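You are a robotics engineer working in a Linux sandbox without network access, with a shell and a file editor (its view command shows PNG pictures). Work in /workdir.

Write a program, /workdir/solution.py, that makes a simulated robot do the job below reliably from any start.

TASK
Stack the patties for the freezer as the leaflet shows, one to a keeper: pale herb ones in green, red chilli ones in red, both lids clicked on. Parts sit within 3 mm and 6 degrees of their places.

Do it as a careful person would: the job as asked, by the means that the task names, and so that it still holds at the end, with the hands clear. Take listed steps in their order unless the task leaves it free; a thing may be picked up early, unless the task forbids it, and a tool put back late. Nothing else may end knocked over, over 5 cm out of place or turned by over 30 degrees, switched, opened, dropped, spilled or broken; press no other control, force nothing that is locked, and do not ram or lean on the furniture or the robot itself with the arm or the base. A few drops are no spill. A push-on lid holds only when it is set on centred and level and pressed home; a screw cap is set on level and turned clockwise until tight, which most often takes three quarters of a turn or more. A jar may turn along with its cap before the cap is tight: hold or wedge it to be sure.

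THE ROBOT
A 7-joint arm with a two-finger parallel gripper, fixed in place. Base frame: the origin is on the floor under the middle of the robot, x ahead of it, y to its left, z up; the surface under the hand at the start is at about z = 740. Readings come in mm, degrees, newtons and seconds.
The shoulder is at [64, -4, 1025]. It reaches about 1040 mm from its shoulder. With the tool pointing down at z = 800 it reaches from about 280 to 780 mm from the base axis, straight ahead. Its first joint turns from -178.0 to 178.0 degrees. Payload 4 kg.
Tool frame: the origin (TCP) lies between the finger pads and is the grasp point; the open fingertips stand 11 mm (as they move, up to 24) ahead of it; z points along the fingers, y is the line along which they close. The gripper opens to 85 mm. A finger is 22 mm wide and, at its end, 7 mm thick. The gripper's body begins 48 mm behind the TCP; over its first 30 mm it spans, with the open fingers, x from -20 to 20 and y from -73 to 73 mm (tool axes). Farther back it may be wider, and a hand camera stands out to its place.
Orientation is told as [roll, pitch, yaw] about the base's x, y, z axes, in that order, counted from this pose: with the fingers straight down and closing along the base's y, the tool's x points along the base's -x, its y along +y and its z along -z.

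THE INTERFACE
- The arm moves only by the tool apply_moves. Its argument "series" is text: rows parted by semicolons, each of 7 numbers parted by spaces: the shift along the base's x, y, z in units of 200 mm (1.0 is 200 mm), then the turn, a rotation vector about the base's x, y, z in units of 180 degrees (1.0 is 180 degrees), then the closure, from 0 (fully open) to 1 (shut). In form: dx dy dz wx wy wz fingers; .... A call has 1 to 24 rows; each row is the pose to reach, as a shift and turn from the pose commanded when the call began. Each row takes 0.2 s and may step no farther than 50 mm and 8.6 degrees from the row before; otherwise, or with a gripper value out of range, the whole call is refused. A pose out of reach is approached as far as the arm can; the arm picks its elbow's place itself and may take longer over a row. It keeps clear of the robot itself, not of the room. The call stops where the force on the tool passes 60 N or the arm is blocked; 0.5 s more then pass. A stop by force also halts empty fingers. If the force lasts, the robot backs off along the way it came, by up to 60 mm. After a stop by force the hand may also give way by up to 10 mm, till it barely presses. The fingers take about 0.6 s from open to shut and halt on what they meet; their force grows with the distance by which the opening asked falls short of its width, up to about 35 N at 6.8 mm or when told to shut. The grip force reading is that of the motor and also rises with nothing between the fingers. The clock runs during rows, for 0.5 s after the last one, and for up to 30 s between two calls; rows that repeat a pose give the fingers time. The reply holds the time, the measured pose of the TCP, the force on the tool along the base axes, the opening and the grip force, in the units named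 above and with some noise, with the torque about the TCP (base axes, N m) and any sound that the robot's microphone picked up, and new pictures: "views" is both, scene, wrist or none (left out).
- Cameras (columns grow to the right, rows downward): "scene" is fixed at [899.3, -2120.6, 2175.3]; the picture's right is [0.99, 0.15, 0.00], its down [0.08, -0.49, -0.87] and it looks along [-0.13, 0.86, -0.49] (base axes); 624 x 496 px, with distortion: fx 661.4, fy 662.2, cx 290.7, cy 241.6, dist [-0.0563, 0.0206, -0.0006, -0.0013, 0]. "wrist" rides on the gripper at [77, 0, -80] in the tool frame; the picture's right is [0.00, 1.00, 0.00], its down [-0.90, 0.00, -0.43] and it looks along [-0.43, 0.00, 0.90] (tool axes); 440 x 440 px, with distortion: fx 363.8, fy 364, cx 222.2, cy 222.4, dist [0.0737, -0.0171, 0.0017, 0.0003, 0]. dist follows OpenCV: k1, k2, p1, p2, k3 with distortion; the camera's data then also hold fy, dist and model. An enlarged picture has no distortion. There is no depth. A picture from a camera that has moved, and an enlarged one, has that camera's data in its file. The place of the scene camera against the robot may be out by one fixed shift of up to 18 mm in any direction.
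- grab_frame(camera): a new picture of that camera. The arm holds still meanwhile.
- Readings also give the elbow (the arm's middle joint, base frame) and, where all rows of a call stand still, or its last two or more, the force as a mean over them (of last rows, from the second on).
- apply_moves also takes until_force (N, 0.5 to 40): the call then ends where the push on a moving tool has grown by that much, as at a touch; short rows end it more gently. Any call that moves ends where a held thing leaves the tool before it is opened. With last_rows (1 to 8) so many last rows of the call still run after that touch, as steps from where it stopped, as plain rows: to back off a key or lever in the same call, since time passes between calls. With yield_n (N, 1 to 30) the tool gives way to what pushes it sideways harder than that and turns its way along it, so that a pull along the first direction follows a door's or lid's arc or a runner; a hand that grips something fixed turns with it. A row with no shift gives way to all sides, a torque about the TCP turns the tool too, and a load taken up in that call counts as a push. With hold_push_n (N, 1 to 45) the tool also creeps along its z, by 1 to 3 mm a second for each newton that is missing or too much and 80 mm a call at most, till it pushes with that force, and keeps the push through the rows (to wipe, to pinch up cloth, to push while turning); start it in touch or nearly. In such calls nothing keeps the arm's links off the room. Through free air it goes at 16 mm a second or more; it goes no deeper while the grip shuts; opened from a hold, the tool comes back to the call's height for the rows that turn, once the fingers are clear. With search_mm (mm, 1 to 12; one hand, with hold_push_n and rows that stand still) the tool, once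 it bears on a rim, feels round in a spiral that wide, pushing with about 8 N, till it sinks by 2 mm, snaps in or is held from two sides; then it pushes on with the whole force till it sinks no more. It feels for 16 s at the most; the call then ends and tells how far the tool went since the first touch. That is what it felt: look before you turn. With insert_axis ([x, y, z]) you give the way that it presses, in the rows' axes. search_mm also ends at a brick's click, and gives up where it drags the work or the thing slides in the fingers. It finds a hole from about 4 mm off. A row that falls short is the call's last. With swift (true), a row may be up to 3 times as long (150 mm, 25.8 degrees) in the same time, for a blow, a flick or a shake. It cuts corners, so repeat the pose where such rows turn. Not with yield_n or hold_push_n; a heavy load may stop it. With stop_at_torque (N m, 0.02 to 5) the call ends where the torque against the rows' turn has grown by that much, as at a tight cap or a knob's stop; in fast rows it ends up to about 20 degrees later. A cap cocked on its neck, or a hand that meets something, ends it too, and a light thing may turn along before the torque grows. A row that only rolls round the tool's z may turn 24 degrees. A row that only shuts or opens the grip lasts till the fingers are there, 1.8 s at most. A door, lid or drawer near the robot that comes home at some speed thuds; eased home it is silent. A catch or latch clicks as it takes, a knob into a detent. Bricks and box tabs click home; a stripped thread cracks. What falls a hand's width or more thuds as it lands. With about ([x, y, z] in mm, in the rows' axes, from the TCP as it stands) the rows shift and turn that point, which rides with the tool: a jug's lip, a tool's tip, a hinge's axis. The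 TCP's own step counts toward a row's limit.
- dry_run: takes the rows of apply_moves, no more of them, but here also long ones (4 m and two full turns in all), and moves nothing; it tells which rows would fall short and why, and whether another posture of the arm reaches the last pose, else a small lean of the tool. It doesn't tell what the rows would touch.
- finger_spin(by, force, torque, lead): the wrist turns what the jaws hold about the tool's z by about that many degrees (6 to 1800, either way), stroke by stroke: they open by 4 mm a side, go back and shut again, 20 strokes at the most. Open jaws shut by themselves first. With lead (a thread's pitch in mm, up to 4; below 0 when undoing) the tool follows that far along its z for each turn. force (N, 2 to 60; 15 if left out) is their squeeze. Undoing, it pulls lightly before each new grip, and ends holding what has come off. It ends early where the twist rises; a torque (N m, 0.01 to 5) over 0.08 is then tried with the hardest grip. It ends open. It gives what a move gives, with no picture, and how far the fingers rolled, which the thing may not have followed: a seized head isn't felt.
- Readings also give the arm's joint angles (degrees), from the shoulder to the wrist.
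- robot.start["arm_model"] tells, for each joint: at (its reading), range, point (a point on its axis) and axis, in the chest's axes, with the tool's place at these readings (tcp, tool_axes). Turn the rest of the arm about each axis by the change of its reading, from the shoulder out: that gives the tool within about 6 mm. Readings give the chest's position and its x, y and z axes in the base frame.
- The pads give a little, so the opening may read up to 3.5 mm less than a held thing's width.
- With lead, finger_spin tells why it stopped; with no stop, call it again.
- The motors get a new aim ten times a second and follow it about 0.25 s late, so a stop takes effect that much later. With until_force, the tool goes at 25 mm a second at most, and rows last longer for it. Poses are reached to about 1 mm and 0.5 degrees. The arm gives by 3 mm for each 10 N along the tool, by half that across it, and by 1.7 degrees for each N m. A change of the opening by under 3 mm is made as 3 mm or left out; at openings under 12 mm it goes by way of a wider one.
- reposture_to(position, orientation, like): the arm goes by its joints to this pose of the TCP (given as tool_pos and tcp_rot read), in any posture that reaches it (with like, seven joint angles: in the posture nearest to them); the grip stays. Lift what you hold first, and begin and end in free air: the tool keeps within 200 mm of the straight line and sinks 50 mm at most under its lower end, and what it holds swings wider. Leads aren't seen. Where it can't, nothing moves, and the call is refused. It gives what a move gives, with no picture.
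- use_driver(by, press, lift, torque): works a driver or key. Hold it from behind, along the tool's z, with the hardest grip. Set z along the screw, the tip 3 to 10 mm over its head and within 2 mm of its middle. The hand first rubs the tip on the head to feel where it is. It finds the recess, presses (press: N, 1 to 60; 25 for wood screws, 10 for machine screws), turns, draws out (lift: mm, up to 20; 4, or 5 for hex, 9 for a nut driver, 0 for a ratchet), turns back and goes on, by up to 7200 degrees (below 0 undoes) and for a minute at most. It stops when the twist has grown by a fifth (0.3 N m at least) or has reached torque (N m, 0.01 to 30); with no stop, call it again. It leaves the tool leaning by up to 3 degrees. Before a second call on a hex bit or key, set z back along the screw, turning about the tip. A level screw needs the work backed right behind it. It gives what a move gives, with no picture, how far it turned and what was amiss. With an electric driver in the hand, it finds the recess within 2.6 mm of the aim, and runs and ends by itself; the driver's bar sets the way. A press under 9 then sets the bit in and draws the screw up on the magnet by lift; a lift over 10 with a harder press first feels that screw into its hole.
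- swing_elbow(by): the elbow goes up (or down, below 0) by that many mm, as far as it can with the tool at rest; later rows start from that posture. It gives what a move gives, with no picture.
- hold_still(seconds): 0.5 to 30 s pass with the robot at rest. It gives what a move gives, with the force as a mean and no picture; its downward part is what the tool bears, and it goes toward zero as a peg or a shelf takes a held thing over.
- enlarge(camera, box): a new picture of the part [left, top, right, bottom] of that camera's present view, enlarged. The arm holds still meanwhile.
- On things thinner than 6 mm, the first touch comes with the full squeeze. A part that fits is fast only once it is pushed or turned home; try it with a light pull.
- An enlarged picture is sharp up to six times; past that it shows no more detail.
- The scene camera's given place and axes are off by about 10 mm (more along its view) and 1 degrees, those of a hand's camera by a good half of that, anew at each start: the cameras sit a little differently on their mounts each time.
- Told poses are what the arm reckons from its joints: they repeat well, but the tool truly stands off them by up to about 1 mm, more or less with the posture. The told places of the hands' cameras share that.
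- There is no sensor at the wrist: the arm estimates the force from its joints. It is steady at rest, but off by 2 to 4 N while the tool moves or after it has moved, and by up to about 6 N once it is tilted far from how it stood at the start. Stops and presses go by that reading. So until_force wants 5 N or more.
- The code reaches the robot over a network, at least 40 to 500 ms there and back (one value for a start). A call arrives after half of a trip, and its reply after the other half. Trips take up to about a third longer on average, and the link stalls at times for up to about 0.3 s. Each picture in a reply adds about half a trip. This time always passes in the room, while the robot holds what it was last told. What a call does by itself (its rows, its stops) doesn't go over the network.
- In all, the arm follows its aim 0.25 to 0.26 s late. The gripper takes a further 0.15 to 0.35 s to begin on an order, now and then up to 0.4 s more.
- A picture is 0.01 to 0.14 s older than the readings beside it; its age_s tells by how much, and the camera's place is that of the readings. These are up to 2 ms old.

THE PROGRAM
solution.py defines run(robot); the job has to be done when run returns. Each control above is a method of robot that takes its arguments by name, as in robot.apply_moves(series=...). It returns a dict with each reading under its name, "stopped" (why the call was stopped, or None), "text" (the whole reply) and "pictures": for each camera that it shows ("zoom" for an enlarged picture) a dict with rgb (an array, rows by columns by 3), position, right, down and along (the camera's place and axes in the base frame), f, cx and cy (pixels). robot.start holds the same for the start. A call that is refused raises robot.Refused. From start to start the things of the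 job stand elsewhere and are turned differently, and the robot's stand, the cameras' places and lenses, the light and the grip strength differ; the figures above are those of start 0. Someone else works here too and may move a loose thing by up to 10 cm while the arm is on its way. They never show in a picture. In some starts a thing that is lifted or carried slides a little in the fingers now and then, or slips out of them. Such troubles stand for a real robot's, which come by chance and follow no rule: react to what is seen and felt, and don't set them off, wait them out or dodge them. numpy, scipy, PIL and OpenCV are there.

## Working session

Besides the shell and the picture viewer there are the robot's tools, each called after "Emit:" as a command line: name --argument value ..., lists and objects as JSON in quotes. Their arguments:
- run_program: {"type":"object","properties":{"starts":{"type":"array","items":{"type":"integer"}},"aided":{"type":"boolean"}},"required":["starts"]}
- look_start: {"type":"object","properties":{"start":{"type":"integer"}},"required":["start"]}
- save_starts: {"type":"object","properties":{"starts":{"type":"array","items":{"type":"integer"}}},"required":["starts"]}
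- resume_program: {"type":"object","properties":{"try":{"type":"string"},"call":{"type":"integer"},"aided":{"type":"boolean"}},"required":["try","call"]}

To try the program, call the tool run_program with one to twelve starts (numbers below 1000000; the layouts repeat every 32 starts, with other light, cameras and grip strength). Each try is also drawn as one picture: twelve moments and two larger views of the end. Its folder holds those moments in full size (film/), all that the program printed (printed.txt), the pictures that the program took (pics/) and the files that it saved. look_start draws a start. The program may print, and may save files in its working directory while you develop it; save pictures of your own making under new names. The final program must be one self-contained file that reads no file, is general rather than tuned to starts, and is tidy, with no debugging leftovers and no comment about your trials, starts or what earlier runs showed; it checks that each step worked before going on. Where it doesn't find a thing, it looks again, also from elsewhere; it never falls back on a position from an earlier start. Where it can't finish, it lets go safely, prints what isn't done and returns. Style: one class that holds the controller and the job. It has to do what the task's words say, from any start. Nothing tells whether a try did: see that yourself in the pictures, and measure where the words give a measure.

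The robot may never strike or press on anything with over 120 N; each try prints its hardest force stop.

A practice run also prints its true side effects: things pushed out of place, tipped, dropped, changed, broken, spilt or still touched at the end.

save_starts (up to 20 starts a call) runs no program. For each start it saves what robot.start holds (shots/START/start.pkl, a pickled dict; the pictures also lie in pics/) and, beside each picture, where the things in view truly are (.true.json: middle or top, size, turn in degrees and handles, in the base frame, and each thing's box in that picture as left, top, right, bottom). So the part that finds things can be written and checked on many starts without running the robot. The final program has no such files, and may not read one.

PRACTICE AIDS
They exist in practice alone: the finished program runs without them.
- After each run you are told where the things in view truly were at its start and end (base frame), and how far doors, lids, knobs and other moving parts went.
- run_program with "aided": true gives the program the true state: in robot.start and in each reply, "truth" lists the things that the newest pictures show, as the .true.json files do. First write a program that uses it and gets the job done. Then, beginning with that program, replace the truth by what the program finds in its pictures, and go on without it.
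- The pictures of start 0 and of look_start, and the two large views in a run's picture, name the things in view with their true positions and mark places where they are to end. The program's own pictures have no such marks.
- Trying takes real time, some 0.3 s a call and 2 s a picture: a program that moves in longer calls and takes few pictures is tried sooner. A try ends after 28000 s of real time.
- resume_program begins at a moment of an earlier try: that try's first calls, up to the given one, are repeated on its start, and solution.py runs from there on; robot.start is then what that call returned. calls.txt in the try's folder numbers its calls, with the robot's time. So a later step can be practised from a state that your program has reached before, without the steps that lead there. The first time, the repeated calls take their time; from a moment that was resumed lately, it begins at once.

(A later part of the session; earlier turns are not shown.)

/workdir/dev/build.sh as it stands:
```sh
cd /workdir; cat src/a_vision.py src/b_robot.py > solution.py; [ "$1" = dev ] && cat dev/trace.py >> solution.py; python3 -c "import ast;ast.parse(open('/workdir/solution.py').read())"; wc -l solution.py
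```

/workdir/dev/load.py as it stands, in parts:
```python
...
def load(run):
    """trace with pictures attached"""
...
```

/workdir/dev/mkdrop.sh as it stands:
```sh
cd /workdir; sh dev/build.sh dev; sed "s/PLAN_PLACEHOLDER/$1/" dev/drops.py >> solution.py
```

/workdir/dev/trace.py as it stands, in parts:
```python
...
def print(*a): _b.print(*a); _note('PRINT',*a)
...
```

```bash
cd /workdir/dev; sed -n '/^ 164 /,/^ 186 /p' ../runs/029_start45/notes.txt | cut -c1-170 | grep -v "search\|arrived"; python3 - <<'EOF'
from load import *
for run,lo,hi in (('029_start34',165,171),('029_start45',165,168)):
    log=load(run)
    for i in range(lo,hi):
        k,kw,r=log[i]; print(i,k,len(kw.get('series','').split(';')),np.round(r['tool_pos']),np.round(r['tcp_rot']),np.round(r['joint angles']),r['stopped'],[l for l in r['text'].split('\n') if 'short' in l or 'reach' in l])
EOF
```

```text
 164 t  353 examine ([439.7, 3.4, 834.3],keeper,red) <red lid [337.3, 42.4, 764.0] tilt0 m0.94 s1.00>err [0.3, 0.4, 0.0] tilt 0/0
 165 t  360 plan_grasp (<red keeper [440.1, 3.2, 794.2] tilt180 m0.89 s1.00>) -> (0,-30) 
 166 t  366 plan_grasp (<red keeper [440.4, 2.9, 793.7] tilt180 m0.89 s1.00>) -> (0,-30) 
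 167 t  369 not there <red keeper [440.4, 2.9, 793.7] tilt180 m0.89 s1.00>
 171 t  385 examine ([440.1, 3.2, 794.2],keeper,red) <red lid [337.4, 42.1, 764.0] tilt0 m0.94 s1.00>err [0.4, 0.1, 0.0] tilt 0/0
 172 t  394 plan_grasp (<red keeper [440.5, 3.1, 794.4] tilt179 m0.89 s1.00>) -> (0,-30) 
 173 t  399 plan_grasp (<red keeper [440.2, 3.3, 793.7] tilt180 m0.89 s1.00>) -> (0,-30) 
 174 t  403 not there <red keeper [440.2, 3.3, 793.7] tilt180 m0.89 s1.00>
 178 t  419 examine ([440.5, 3.1, 794.4],keeper,red) <red lid [337.4, 42.2, 764.0] tilt0 m0.94 s1.00>err [0.4, 0.2, 0.0] tilt 0/0
 179 t  427 plan_grasp (<red keeper [440.2, 3.2, 824.0] tilt0 m0.97 s1.00>) -> (0,0) 
 183 t  435 approach <red keeper [440.5, 3.2, 824.0] tilt0 m0.97 s1.00> err [1.5, 0.2, -0.0] tilt 0/0
 186 t  439 check_held (<>) -> False w59.5 f20.4 err [0.4, -0.5, -0.3] tilt 0/0
165 apply_moves 16 [453. 276. 930.] [   0.   20. -145.] [  7.  23. -38. 110.  29.  34. -26.] None []
166 apply_moves 13 [496. 305. 865.] [   0.  -30. -135.] [ 29.  67. -30.  38.  27. 109.  -3.] None []
167 apply_moves 7 [497. 305. 865.] [  -0.  -30. -145.] [ 27.  68. -30.  37.  23. 110. -10.] None []
168 apply_moves 18 [496. 304. 942.] [   0.  -30. -145.] [ 35.  62.  -0.  30.   0. 117.  -0.] None ['out of reach, approached as far as the arm can: row 2 (row 2: joint 6 at its end (1 is at the shoulder); short by 4.0 mm and 0.0 degrees)']
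169 apply_moves 1 [496. 304. 942.] [   0.  -30. -145.] [ 35.  62.  -1.  30.   0. 117.  -0.] None []
170 apply_moves 2 [495. 304. 946.] [   0.  -30. -145.] [ 35.  62.  -1.  30.   0. 118.  -0.] None []
165 apply_moves 16 [392.   2. 932.] [  -0.   20. -180.] [ 25.   0.  25. 135.  -1.  25.   2.] None []
166 apply_moves 13 [445.   3. 867.] [   0.  -30. -179.] [ 13.  45.  22.  85. -12.  83.  12.] None []
167 apply_moves 5 [445.   3. 868.] [   0.  -30. -179.] [ 13.  45.  22.  85. -12.  83.  12.] None []
```

```bash
cd /workdir && sh dev/mkdrop.sh "{('green',0):('table',78,45),('red',1):('table',75,45),('green',2):('rim',36,90,22),('red',3):('rim',33,180,22),('red',4):('rim',34,180,15),('green',5):('rim',32,200,15),('green',6):('rim',34,180,15),('red',6):('table',80,60)}"
```

```text
1250 solution.py
```

Emit:
run_program --starts '[36,38,45]' --aided true

```text
start 36: the program ran to its end; ended at 918 s after 331 calls; force stops 0; side effects: none; picture: runs/030_start36/film.png
truly, at the start (base frame, mm): keeper holder middle [591.0, 236.0, 749.0], turned -37.0 degrees; green keeper middle [395.0, 257.0, 758.0], turned 134.0 degrees; herb patty middle [303.0, 534.0, 749.0], turned -57.0 degrees; green keeper middle [316.0, 320.0, 758.0], turned -107.0 degrees; herb patty middle [521.0, 500.0, 755.0], turned -82.0 degrees; green keeper middle [216.0, 484.0, 758.0], turned -65.0 degrees; herb patty middle [449.0, 410.0, 755.0], turned 46.0 degrees; red keeper middle [615.0, 49.0, 758.0], turned 135.0 degrees; chilli patty middle [775.0, 222.0, 749.0], turned 28.0 degrees; red keeper middle [675.0, -13.0, 758.0], turned -154.0 degrees; chilli patty middle [910.0, 162.0, 749.0], turned -172.0 degrees; red keeper middle [793.0, -120.0, 758.0], turned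 114.0 degrees; chilli patty middle [635.0, 357.0, 749.0], turned -111.0 degrees; green lid middle [465.0, 180.0, 752.0], turned -179.0 degrees; red lid middle [537.0, 95.0, 752.0], turned 26.0 degrees; patty plate middle [482.0, 458.0, 747.0], turned 137.0 degrees
truly, at the end (base frame, mm): keeper holder middle [591.0, 236.0, 749.0], turned -37.0 degrees; green keeper middle [551.0, 275.0, 770.0], turned 129.0 degrees; herb patty middle [303.0, 534.0, 749.0], turned -57.0 degrees; green keeper middle [494.0, 358.0, 768.0], turned -167.0 degrees; herb patty middle [521.0, 500.0, 755.0], turned -82.0 degrees; green keeper middle [216.0, 484.0, 758.0], turned -65.0 degrees; herb patty middle [549.0, 276.0, 770.0], turned 33.0 degrees; red keeper middle [640.0, 208.0, 770.0], turned 150.0 degrees; chilli patty middle [856.0, 246.0, 749.0], turned 29.0 degrees; red keeper middle [793.0, -120.0, 758.0], turned 114.0 degrees; chilli patty middle [640.0, 206.0, 770.0], turned -121.0 degrees; green lid middle [465.0, 180.0, 752.0], turned -179.0 degrees; red lid middle [537.0, 95.0, 752.0], turned 26.0 degrees; patty plate middle [482.0, 458.0, 747.0], turned 137.0 degrees; leaflet middle [840.0, 452.0, 873.0], turned -42.0 degrees
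green keeper: it slipped out of the fingers
chilli patty: it slipped out of the fingers
green keeper: it slipped out of the fingers
green keeper: it could not be approached
green keeper: it could not be approached
green keeper: it could not be approached
green keeper: it could not be approached
green keeper: it could not be approached
green keeper: it could not be approached
green keeper: it could not be approached
green keeper: it could not be approached
green keeper: it could not be approached
Stopped: gave up on the green keeper. Not stacked: green keeper, herb patty, green keeper, herb patty, green lid, red keeper, chilli patty, red keeper, chilli patty, red lid.

start 38: the program ran to its end; ended at 1536 s after 552 calls; force stops 0; side effects: none; picture: runs/030_start38/film.png
truly, at the start (base frame, mm): keeper holder middle [566.0, 326.0, 749.0], turned -46.0 degrees; green keeper middle [368.0, 314.0, 758.0], turned 138.0 degrees; herb patty middle [269.0, 654.0, 749.0], turned -128.0 degrees; green keeper middle [284.0, 349.0, 758.0], turned -140.0 degrees; herb patty middle [467.0, 510.0, 754.0], turned -155.0 degrees; green keeper middle [263.0, 491.0, 758.0], turned -37.0 degrees; herb patty middle [618.0, 448.0, 749.0], turned 137.0 degrees; red keeper middle [732.0, 254.0, 758.0], turned 37.0 degrees; chilli patty middle [790.0, 80.0, 754.0], turned 135.0 degrees; red keeper middle [612.0, 108.0, 758.0], turned 69.0 degrees; chilli patty middle [875.0, 238.0, 749.0], turned 41.0 degrees; red keeper middle [804.0, -116.0, 758.0], turned 71.0 degrees; chilli patty middle [708.0, -28.0, 749.0], turned -138.0 degrees; green lid middle [459.0, 266.0, 752.0], turned -169.0 degrees; red lid middle [663.0, 201.0, 752.0], turned 123.0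 degrees; patty plate middle [424.0, 535.0, 747.0], turned 135.0 degrees
truly, at the end (base frame, mm): keeper holder middle [566.0, 326.0, 749.0], turned -46.0 degrees; green keeper middle [534.0, 371.0, 770.0], turned 132.0 degrees; herb patty middle [269.0, 654.0, 749.0], turned -128.0 degrees; green keeper middle [534.0, 371.0, 800.0], turned -99.0 degrees; green keeper middle [534.0, 372.0, 830.0], turned -66.0 degrees; red keeper middle [609.0, 292.0, 770.0], turned 44.0 degrees; red keeper middle [609.0, 292.0, 800.0], turned 86.0 degrees; chilli patty middle [984.0, 201.0, 749.0], turned 119.0 degrees; red keeper middle [609.0, 292.0, 836.0], turned 180.0 degrees; green lid middle [459.0, 266.0, 752.0], turned -169.0 degrees; red lid middle [663.0, 201.0, 752.0], turned 123.0 degrees; patty plate middle [814.0, 122.0, 747.0], turned 135.0 degrees; leaflet middle [892.0, 449.0, 873.0], turned -49.0 degrees; patty plate middle [424.0, 535.0, 747.0], turned 135.0 degrees
green keeper: it slipped out of the fingers
chilli patty: it slipped out of the fingers
green keeper: it slipped out of the fingers
green keeper: it does not sit properly
chilli patty: it slipped out of the fingers
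red keeper: it slipped out of the fingers
red keeper: it is not between the fingers
red keeper: it is not between the fingers
red keeper: it does not sit properly
red keeper: it could not be approached
red keeper: it could not be approached
red keeper: it could not be approached
red keeper: it could not be approached
red keeper: it could not be approached
red keeper: it could not be approached
Stopped: gave up on the red keeper. Not stacked: herb patty, green lid, red keeper, chilli patty, red lid.

start 45: the program ran to its end; ended at 91 s after 32 calls; force stops 0; side effects: none; picture: runs/030_start45/film.png
truly, at the start (base frame, mm): keeper holder middle [461.0, 60.0, 749.0], turned -94.0 degrees; green keeper middle [573.0, 102.0, 758.0], turned 79.0 degrees; herb patty middle [608.0, 467.0, 749.0], turned -165.0 degrees; green keeper middle [371.0, 322.0, 758.0], turned -59.0 degrees; herb patty middle [531.0, 292.0, 754.0], turned 39.0 degrees; green keeper middle [407.0, 472.0, 758.0], turned -81.0 degrees; herb patty middle [487.0, 504.0, 749.0], turned -77.0 degrees; red keeper middle [325.0, -106.0, 758.0], turned 69.0 degrees; red keeper middle [621.0, 2.0, 758.0], turned 20.0 degrees; chilli patty middle [490.0, -227.0, 754.0], turned -132.0 degrees; red keeper middle [363.0, -225.0, 758.0], turned -163.0 degrees; chilli patty middle [687.0, -292.0, 749.0], turned -147.0 degrees; green lid middle [382.0, 230.0, 752.0], turned 169.0 degrees; red lid middle [337.0, 42.0, 752.0], turned -129.0 degrees; patty plate middle [550.0, 301.0, 747.0], turned 90.0 degrees
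truly, at the end (base frame, mm): keeper holder middle [461.0, 60.0, 749.0], turned -94.0 degrees; green keeper middle [660.0, 121.0, 758.0], turned 79.0 degrees; herb patty middle [608.0, 467.0, 749.0], turned -165.0 degrees; green keeper middle [371.0, 322.0, 758.0], turned -59.0 degrees; herb patty middle [531.0, 292.0, 754.0], turned 39.0 degrees; green keeper middle [407.0, 472.0, 758.0], turned -81.0 degrees; herb patty middle [487.0, 504.0, 749.0], turned -77.0 degrees; red keeper middle [325.0, -106.0, 758.0], turned 69.0 degrees; red keeper middle [621.0, 2.0, 758.0], turned 20.0 degrees; chilli patty middle [687.0, -292.0, 749.0], turned -147.0 degrees; green lid middle [382.0, 230.0, 752.0], turned 169.0 degrees; red lid middle [337.0, 42.0, 752.0], turned -129.0 degrees; patty plate middle [550.0, 301.0, 747.0], turned 90.0 degrees; leaflet middle [807.0, 115.0, 873.0], turned -85.0 degrees; patty plate middle [518.0, -206.0, 747.0], turned 90.0 degrees
green keeper: it slipped out of the fingers
Stopped: the arm fell short of its aim. Not stacked: green keeper, herb patty, green keeper, herb patty, green keeper, herb patty, green lid, red keeper, chilli patty, red keeper, chilli patty, red keeper, chilli patty, red lid.
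```

```bash
cd /workdir/runs; f(){ grep -v "plan_delivery\|sight_rim\|check_held (<>) -> False\| add \|calibrate\|survey\|grip_softly\| pick (.*False\|PRINT\|clear_hand\|arrived.*False\|in_place.*False\|RAISED RuntimeError('it slipped" $1/notes.txt | cut -c1-$2; }; echo 36; f 030_start36 190 | grep -A14 DROPPED | head -70; echo 45; f 030_start45 200
```

```text
36
  26 t   90 DROPPED ('green', 0) ('table', 78, 45) [('green keeper', [416.0, 272.0, 758.0], 0)]
  30 t   99 search ('keeper', 'green') calls 1 <green keeper [415.8, 272.2, 776.0] tilt0 m1.00 s1.00> <green keeper [315.2, 320.4, 776.0] tilt0 m0.97 s1.00> <green keeper [216.1, 485.0, 776.
  31 t  102 plan_grasp (<green keeper [415.7, 272.6, 776.0] tilt0 m1.00 s1.00>) -> (0,0) 
  35 t  111 approach <green keeper [415.7, 272.0, 776.0] tilt0 m1.00 s1.00> err [-0.3, 0.0, -0.0] tilt 0/0
  44 t  127 seat () -> None depth -5.8
  46 t  131 in_place (<>,keeper,green) -> True 
  47 t  134 plan_grasp (<red keeper [614.3, 50.0, 776.0] tilt0 m1.00 s1.00>) -> (0,0) 
  51 t  143 approach <red keeper [614.4, 50.0, 776.0] tilt0 m1.00 s1.00> err [-0.6, 1.0, -0.0] tilt 0/0
  60 t  160 seat () -> None depth -5.9
  62 t  164 in_place (<>,keeper,red) -> True 
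  63 t  168 plan_grasp (<green patty [447.8, 409.8, 765.8] tilt0 m1.00 s1.00>) -> (0,0) 
  67 t  176 approach <green patty [448.3, 410.6, 765.8] tilt0 m1.00 s1.00> err [-0.7, 0.6, 1.3] tilt 0/2
  68 t  178 EVENT stopped in row 1: the held thing left the tool; the commanded pose is now the measured one [] [448.4, 410.5, 775.7] [0.5, -0.3, -0.5]
  85 t  205 in_place (<>,patty,green) -> True 
  86 t  208 plan_grasp (<red patty [773.9, 222.3, 759.0] tilt0 m1.00 s1.00>) -> (0,12) 
--
 101 t  234 DROPPED ('red', 1) ('table', 75, 45) [('chilli patty', [856.0, 246.0, 749.0], 0)]
 105 t  244 search ('patty', 'red') calls 1 <red patty [634.7, 357.6, 759.0] tilt0 m1.00 s1.00> <red patty [910.2, 162.2, 759.0] tilt0 m1.00 s1.00> <red patty [855.3, 247.1, 759.0] tilt0 m1.
 106 t  248 plan_grasp (<red patty [635.0, 357.1, 759.0] tilt0 m1.00 s1.00>) -> (0,0) 
 110 t  256 approach <red patty [635.0, 357.1, 759.0] tilt0 m1.00 s1.00> err [0.0, 0.1, 0.5] tilt 0/0
 125 t  280 in_place (<>,patty,red) -> True 
 126 t  284 plan_grasp (<green keeper [315.2, 320.0, 776.0] tilt0 m1.00 s1.00>) -> (0,0) 
 130 t  293 approach <green keeper [315.1, 319.9, 776.0] tilt0 m1.00 s1.00> err [-0.9, -0.1, -0.0] tilt 0/0
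 136 t  304 DROPPED ('green', 2) ('rim', 36, 90, 22) [('green keeper', [551.0, 275.0, 770.0], 0), ('green keeper', [494.0, 358.0, 768.0], 157)]
 140 t  312 search ('keeper', 'green') calls 1 <green keeper [216.1, 485.0, 776.0] tilt0 m0.97 s1.00> <green keeper [493.6, 356.2, 776.0] tilt0 m0.86 s1.00>
 141 t  316 plan_grasp (<green keeper [493.8, 354.6, 776.0] tilt0 m0.86 s1.00>) -> (0,0) 
 143 t  323 search ('keeper', 'green') calls 1 <green keeper [216.1, 485.0, 776.0] tilt0 m0.97 s1.00> <green keeper [493.6, 356.8, 776.0] tilt0 m0.78 s1.00>
 144 t  326 plan_grasp (<green keeper [493.7, 354.8, 776.0] tilt0 m0.78 s1.00>) -> (0,0) 
 146 t  333 search ('keeper', 'green') calls 1 <green keeper [216.1, 485.0, 776.0] tilt0 m0.97 s1.00> <green keeper [493.6, 355.7, 776.0] tilt0 m0.79 s1.00>
 147 t  336 plan_grasp (<green keeper [493.3, 354.7, 776.0] tilt0 m0.79 s1.00>) -> (0,0) 
 149 t  343 search ('keeper', 'green') calls 1 <green keeper [216.1, 485.0, 776.0] tilt0 m0.97 s1.00> <green keeper [493.8, 356.6, 776.0] tilt0 m0.79 s1.00>
 150 t  346 plan_grasp (<green keeper [494.1, 354.3, 776.0] tilt0 m0.79 s1.00>) -> (0,0) 
 152 t  354 search ('keeper', 'green') calls 1 <green keeper [216.1, 485.0, 776.0] tilt0 m0.97 s1.00> <green keeper [493.5, 356.2, 776.0] tilt0 m0.81 s1.00>
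 153 t  357 plan_grasp (<green keeper [493.4, 354.7, 776.0] tilt0 m0.81 s1.00>) -> (0,0) 
 155 t  364 search ('keeper', 'green') calls 1 <green keeper [216.1, 485.0, 776.0] tilt0 m0.97 s1.00> <green keeper [493.9, 356.2, 776.0] tilt0 m0.82 s1.00>
 156 t  367 plan_grasp (<green keeper [493.8, 354.5, 776.0] tilt0 m0.82 s1.00>) -> (0,0) 
 157 t  371 pick RAISED RuntimeError('it could not be approached')
 161 t  380 search ('keeper', 'green') calls 1 <green keeper [216.1, 485.0, 776.0] tilt0 m0.97 s1.00> <green keeper [493.5, 356.3, 776.0] tilt0 m0.79 s1.00>
45
  15 t   63 plan_grasp (<green keeper [573.5, 101.6, 776.0] tilt0 m1.00 s1.00>) -> (0,0) 
  19 t   71 approach <green keeper [573.8, 101.9, 776.0] tilt0 m1.00 s1.00> err [0.8, -0.1, -0.0] tilt 0/0
  26 t   82 DROPPED ('green', 0) ('table', 78, 45) [('green keeper', [660.0, 121.0, 758.0], 0)]
  29 t   86 arrived RAISED RuntimeError('the arm fell short of its aim')
```

```bash
cd /workdir/runs; f(){ grep -v "plan_delivery\|sight_rim\|check_held (<>) -> False\| add \|calibrate\|survey\|grip_softly\| pick (.*False\|clear_hand\|arrived.*False\|in_place.*False\|RAISED RuntimeError('it slipped" $1/notes.txt | cut -c1-$2; }; f 030_start38 170 | sed -n '/DROPPED (.green., 2/,$p' | head -90
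```

```text
 127 t  267 DROPPED ('green', 2) ('rim', 36, 90, 22) [('green keeper', [534.0, 370.0, 770.0], 0), ('green keeper', [488.0, 417.0, 765.0], 19)]
 127 t  267 PRINT green keeper: it slipped out of the fingers
 131 t  275 search ('keeper', 'green') calls 1 <green keeper [264.1, 490.4, 776.0] tilt0 m0.98 s1.00> <green keeper [483.8, 422.1, 776.0] tilt0 m0.83 s1.00>
 132 t  278 plan_grasp (<green keeper [485.1, 420.0, 776.0] tilt0 m0.94 s1.00>) -> (-51,0) 
 133 t  282 plan_grasp (<green keeper [485.0, 420.6, 776.8] tilt7 m0.94 s1.00>) -> (-68,6) 
 134 t  285 not there <green keeper [485.0, 420.6, 776.8] tilt7 m0.94 s1.00>
 136 t  290 search ('keeper', 'green') calls 2 <green keeper [264.1, 490.4, 776.0] tilt0 m0.98 s1.00> <green keeper [484.9, 420.3, 776.0] tilt0 m0.94 s1.00>
 137 t  293 plan_grasp (<green keeper [485.2, 420.1, 776.0] tilt0 m0.94 s1.00>) -> (-51,0) 
 139 t  301 search ('keeper', 'green') calls 1 <green keeper [264.1, 490.4, 776.0] tilt0 m0.98 s1.00> <green keeper [484.8, 420.5, 776.0] tilt0 m0.95 s1.00>
 140 t  304 plan_grasp (<green keeper [485.1, 419.9, 776.0] tilt0 m0.95 s1.00>) -> (-51,0) 
 141 t  310 plan_grasp (<green keeper [484.9, 420.5, 776.3] tilt7 m0.95 s1.00>) -> (-85,6) 
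 142 t  313 not there <green keeper [484.9, 420.5, 776.3] tilt7 m0.95 s1.00>
 144 t  318 search ('keeper', 'green') calls 2 <green keeper [264.1, 490.4, 776.0] tilt0 m0.98 s1.00> <green keeper [485.0, 420.7, 776.0] tilt0 m0.95 s1.00>
 145 t  321 plan_grasp (<green keeper [485.4, 420.2, 776.0] tilt0 m0.95 s1.00>) -> (-51,0) 
 146 t  326 plan_grasp (<green keeper [484.6, 421.1, 780.2] tilt16 m0.95 s1.00>) -> (-70,12) 
 150 t  334 approach <green keeper [484.3, 420.9, 780.2] tilt16 m0.95 s1.00> err [-0.7, 0.0, -2.2] tilt 16/19
 159 t  350 seat () -> None depth -2.1
 161 t  353 PRINT green keeper: it does not sit properly
 164 t  358 in_place (<>,keeper,green) -> True 
 164 t  358 arrived (keeper,green) -> True 
 165 t  362 plan_grasp (<red keeper [612.8, 108.6, 776.0] tilt0 m0.97 s1.00>) -> (0,0) 
 169 t  370 approach <red keeper [612.6, 108.7, 776.0] tilt0 m0.97 s1.00> err [0.6, 0.7, -0.0] tilt 0/0
 178 t  386 seat () -> None depth -5.9
 180 t  389 in_place (<>,keeper,red) -> True 
 181 t  393 plan_grasp (<green patty [467.5, 511.1, 764.3] tilt0 m1.00 s1.00>) -> (0,0) 
 185 t  401 approach <green patty [467.3, 511.3, 764.3] tilt0 m1.00 s1.00> err [0.3, 1.3, 0.8] tilt 0/0
 197 t  419 in_place (<>,patty,green) -> True 
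 198 t  423 plan_grasp (<red patty [708.9, -27.7, 759.0] tilt0 m1.00 s1.00>) -> (0,0) 
 202 t  430 approach <red patty [708.9, -27.4, 759.0] tilt0 m1.00 s1.00> err [0.9, 0.6, 0.5] tilt 0/0
 209 t  442 DROPPED ('red', 3) ('rim', 33, 180, 22) [('chilli patty', [608.0, 291.0, 770.0], 0), ('chilli patty', [984.0, 201.0, 749.0], 180), ('chilli patty', [430.0, 19
 209 t  442 PRINT chilli patty: it slipped out of the fingers
 213 t  449 search ('patty', 'red') calls 1 <red patty [429.7, 188.9, 759.0] tilt0 m1.00 s1.00> <red patty [985.3, 201.3, 759.0] tilt0 m1.00 s1.00>
 214 t  453 plan_grasp (<red patty [430.9, 189.8, 759.0] tilt0 m1.00 s1.00>) -> (0,0) 
 218 t  461 approach <red patty [430.9, 189.6, 759.0] tilt0 m1.00 s1.00> err [0.9, -0.4, 0.5] tilt 0/180
 272 t  528 in_place (<>,patty,red) -> True 
 273 t  533 plan_grasp (<green keeper [263.8, 490.9, 776.0] tilt0 m1.00 s1.00>) -> (0,0) 
 277 t  541 approach <green keeper [263.4, 490.8, 776.0] tilt0 m1.00 s1.00> err [0.4, -0.2, -0.0] tilt 0/0
 286 t  557 seat () -> None depth -5.7
 288 t  560 in_place (<>,keeper,green) -> True 
 290 t  567 plan_grasp (<red keeper [804.4, -115.5, 776.0] tilt0 m1.00 s1.00>) -> (0,12) 
 294 t  575 approach <red keeper [804.0, -115.6, 776.0] tilt0 m1.00 s1.00> err [0.0, 0.4, -0.0] tilt 0/0
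 301 t  590 DROPPED ('red', 4) ('rim', 34, 180, 15) [('red keeper', [609.0, 292.0, 770.0], 0), ('red keeper', [609.0, 292.0, 800.0], 0), ('red keeper', [509.0, 218.0, 758
 301 t  590 PRINT red keeper: it slipped out of the fingers
 305 t  596 search ('keeper', 'red') calls 1 <red keeper [507.9, 216.0, 776.0] tilt0 m0.74 s1.00>
 306 t  600 plan_grasp (<red keeper [507.8, 216.6, 776.0] tilt0 m0.74 s1.00>) -> (-34,0) 
 307 t  604 plan_grasp (<red keeper [509.7, 217.8, 770.0] tilt0 m0.74 s1.00>) -> (-34,0) 
 311 t  611 approach <red keeper [509.7, 217.9, 770.0] tilt0 m0.74 s1.00> err [0.8, -0.0, -6.0] tilt 0/180
 313 t  614 pick RAISED RuntimeError('it is not between the fingers')
 313 t  614 PRINT red keeper: it is not between the fingers
 317 t  623 not there <red keeper [509.7, 217.9, 770.0] tilt0 m0.74 s1.00>
 318 t  625 search ('keeper', 'red') calls 1 <red keeper [508.0, 216.8, 776.0] tilt0 m0.71 s1.00>
 319 t  628 plan_grasp (<red keeper [509.3, 216.2, 776.0] tilt0 m0.71 s1.00>) -> (-34,0) 
 320 t  632 plan_grasp (<red keeper [510.1, 218.2, 769.9] tilt0 m0.71 s1.00>) -> (-34,0) 
 324 t  639 approach <red keeper [510.0, 218.2, 769.9] tilt0 m0.71 s1.00> err [1.1, 0.3, -6.1] tilt 0/180
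 326 t  642 pick RAISED RuntimeError('it is not between the fingers')
 326 t  642 PRINT red keeper: it is not between the fingers
 330 t  651 not there <red keeper [510.0, 218.2, 769.9] tilt0 m0.71 s1.00>
 331 t  653 search ('keeper', 'red') calls 1 <red keeper [509.0, 216.5, 776.0] tilt0 m0.72 s1.00>
 332 t  656 plan_grasp (<red keeper [509.3, 216.3, 776.0] tilt0 m0.72 s1.00>) -> (-34,0) 
 333 t  660 plan_grasp (<red keeper [510.2, 218.4, 770.2] tilt1 m0.72 s1.00>) -> (-34,0) 
 337 t  667 approach <red keeper [510.3, 218.4, 770.2] tilt1 m0.72 s1.00> 
 346 t  683 seat () -> None depth -5.3
 348 t  686 PRINT red keeper: it does not sit properly
 355 t  705 examine ([609.8, 292.2, 912.7],keeper,red) <red keeper [609.9, 292.0, 818.2] tilt179 m0.79 s1.00>err [0.8, 0.1, 0.2] tilt 179/180
 355 t  705 search ('keeper', 'red') calls 4 <red keeper [609.9, 292.0, 818.2] tilt179 m0.79 s1.00>
 356 t  713 not there <red keeper [609.9, 292.0, 818.2] tilt179 m0.79 s1.00>
 360 t  728 examine ([609.9, 292.0, 818.2],keeper,red) <red keeper [610.0, 291.9, 818.1] tilt180 m0.76 s1.00>err [0.9, -0.0, 0.1] tilt 180/180
 360 t  728 search ('keeper', 'red') calls 4 <red keeper [610.0, 291.9, 818.1] tilt180 m0.76 s1.00>
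 361 t  736 not there <red keeper [610.0, 291.9, 818.1] tilt180 m0.76 s1.00>
 365 t  750 examine ([610.0, 291.9, 818.1],keeper,red) <red keeper [610.0, 291.9, 818.2] tilt179 m0.79 s1.00>err [0.8, -0.1, 0.2] tilt 179/180
 365 t  750 search ('keeper', 'red') calls 4 <red keeper [610.0, 291.9, 818.2] tilt179 m0.79 s1.00>
 366 t  758 not there <red keeper [610.0, 291.9, 818.2] tilt179 m0.79 s1.00>
 370 t  773 examine ([610.0, 291.9, 818.2],keeper,red) <red keeper [610.1, 291.3, 818.0] tilt177 m0.84 s1.00>err [0.5, 0.1, -0.0] tilt 177/180
 370 t  773 search ('keeper', 'red') calls 4 <red keeper [610.1, 291.3, 818.0] tilt177 m0.84 s1.00>
 371 t  780 not there <red keeper [610.1, 291.3, 818.0] tilt177 m0.84 s1.00>
 375 t  795 examine ([610.1, 291.3, 818.0],keeper,red) <red keeper [609.8, 291.8, 818.0] tilt179 m0.77 s1.00>err [0.8, -0.1, 0.0] tilt 179/180
 375 t  795 search ('keeper', 'red') calls 4 <red keeper [609.8, 291.8, 818.0] tilt179 m0.77 s1.00>
 376 t  802 not there <red keeper [609.8, 291.8, 818.0] tilt179 m0.77 s1.00>
 380 t  817 examine ([609.8, 291.8, 818.0],keeper,red) <red keeper [609.8, 291.3, 818.1] tilt177 m0.84 s1.00>err [0.5, 0.2, 0.1] tilt 177/180
 380 t  817 search ('keeper', 'red') calls 4 <red keeper [609.8, 291.3, 818.1] tilt177 m0.84 s1.00>
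 381 t  825 not there <red keeper [609.8, 291.3, 818.1] tilt177 m0.84 s1.00>
 381 t  825 pick RAISED RuntimeError('it could not be approached')
 381 t  825 PRINT red keeper: it could not be approached
 388 t  845 examine ([567.8, 269.1, 956.5],keeper,red) <red keeper [610.0, 292.1, 847.7] tilt1 m0.78 s1.00>err [1.0, -0.1, -6.3] tilt 1/180
 388 t  845 search ('keeper', 'red') calls 4 <red keeper [610.0, 292.1, 847.7] tilt1 m0.78 s1.00>
 389 t  852 not there <red keeper [610.0, 292.1, 847.7] tilt1 m0.78 s1.00>
 393 t  867 examine ([610.0, 292.1, 847.7],keeper,red) <red keeper [610.1, 291.5, 818.2] tilt178 m0.83 s1.00>err [0.8, -0.1, 0.2] tilt 178/180
 393 t  867 search ('keeper', 'red') calls 4 <red keeper [610.1, 291.5, 818.2] tilt178 m0.83 s1.00>
 394 t  874 not there <red keeper [610.1, 291.5, 818.2] tilt178 m0.83 s1.00>
 398 t  889 examine ([610.1, 291.5, 818.2],keeper,red) <red keeper [609.8, 291.9, 818.0] tilt180 m0.78 s1.00>err [0.7, -0.2, 0.0] tilt 180/180
```

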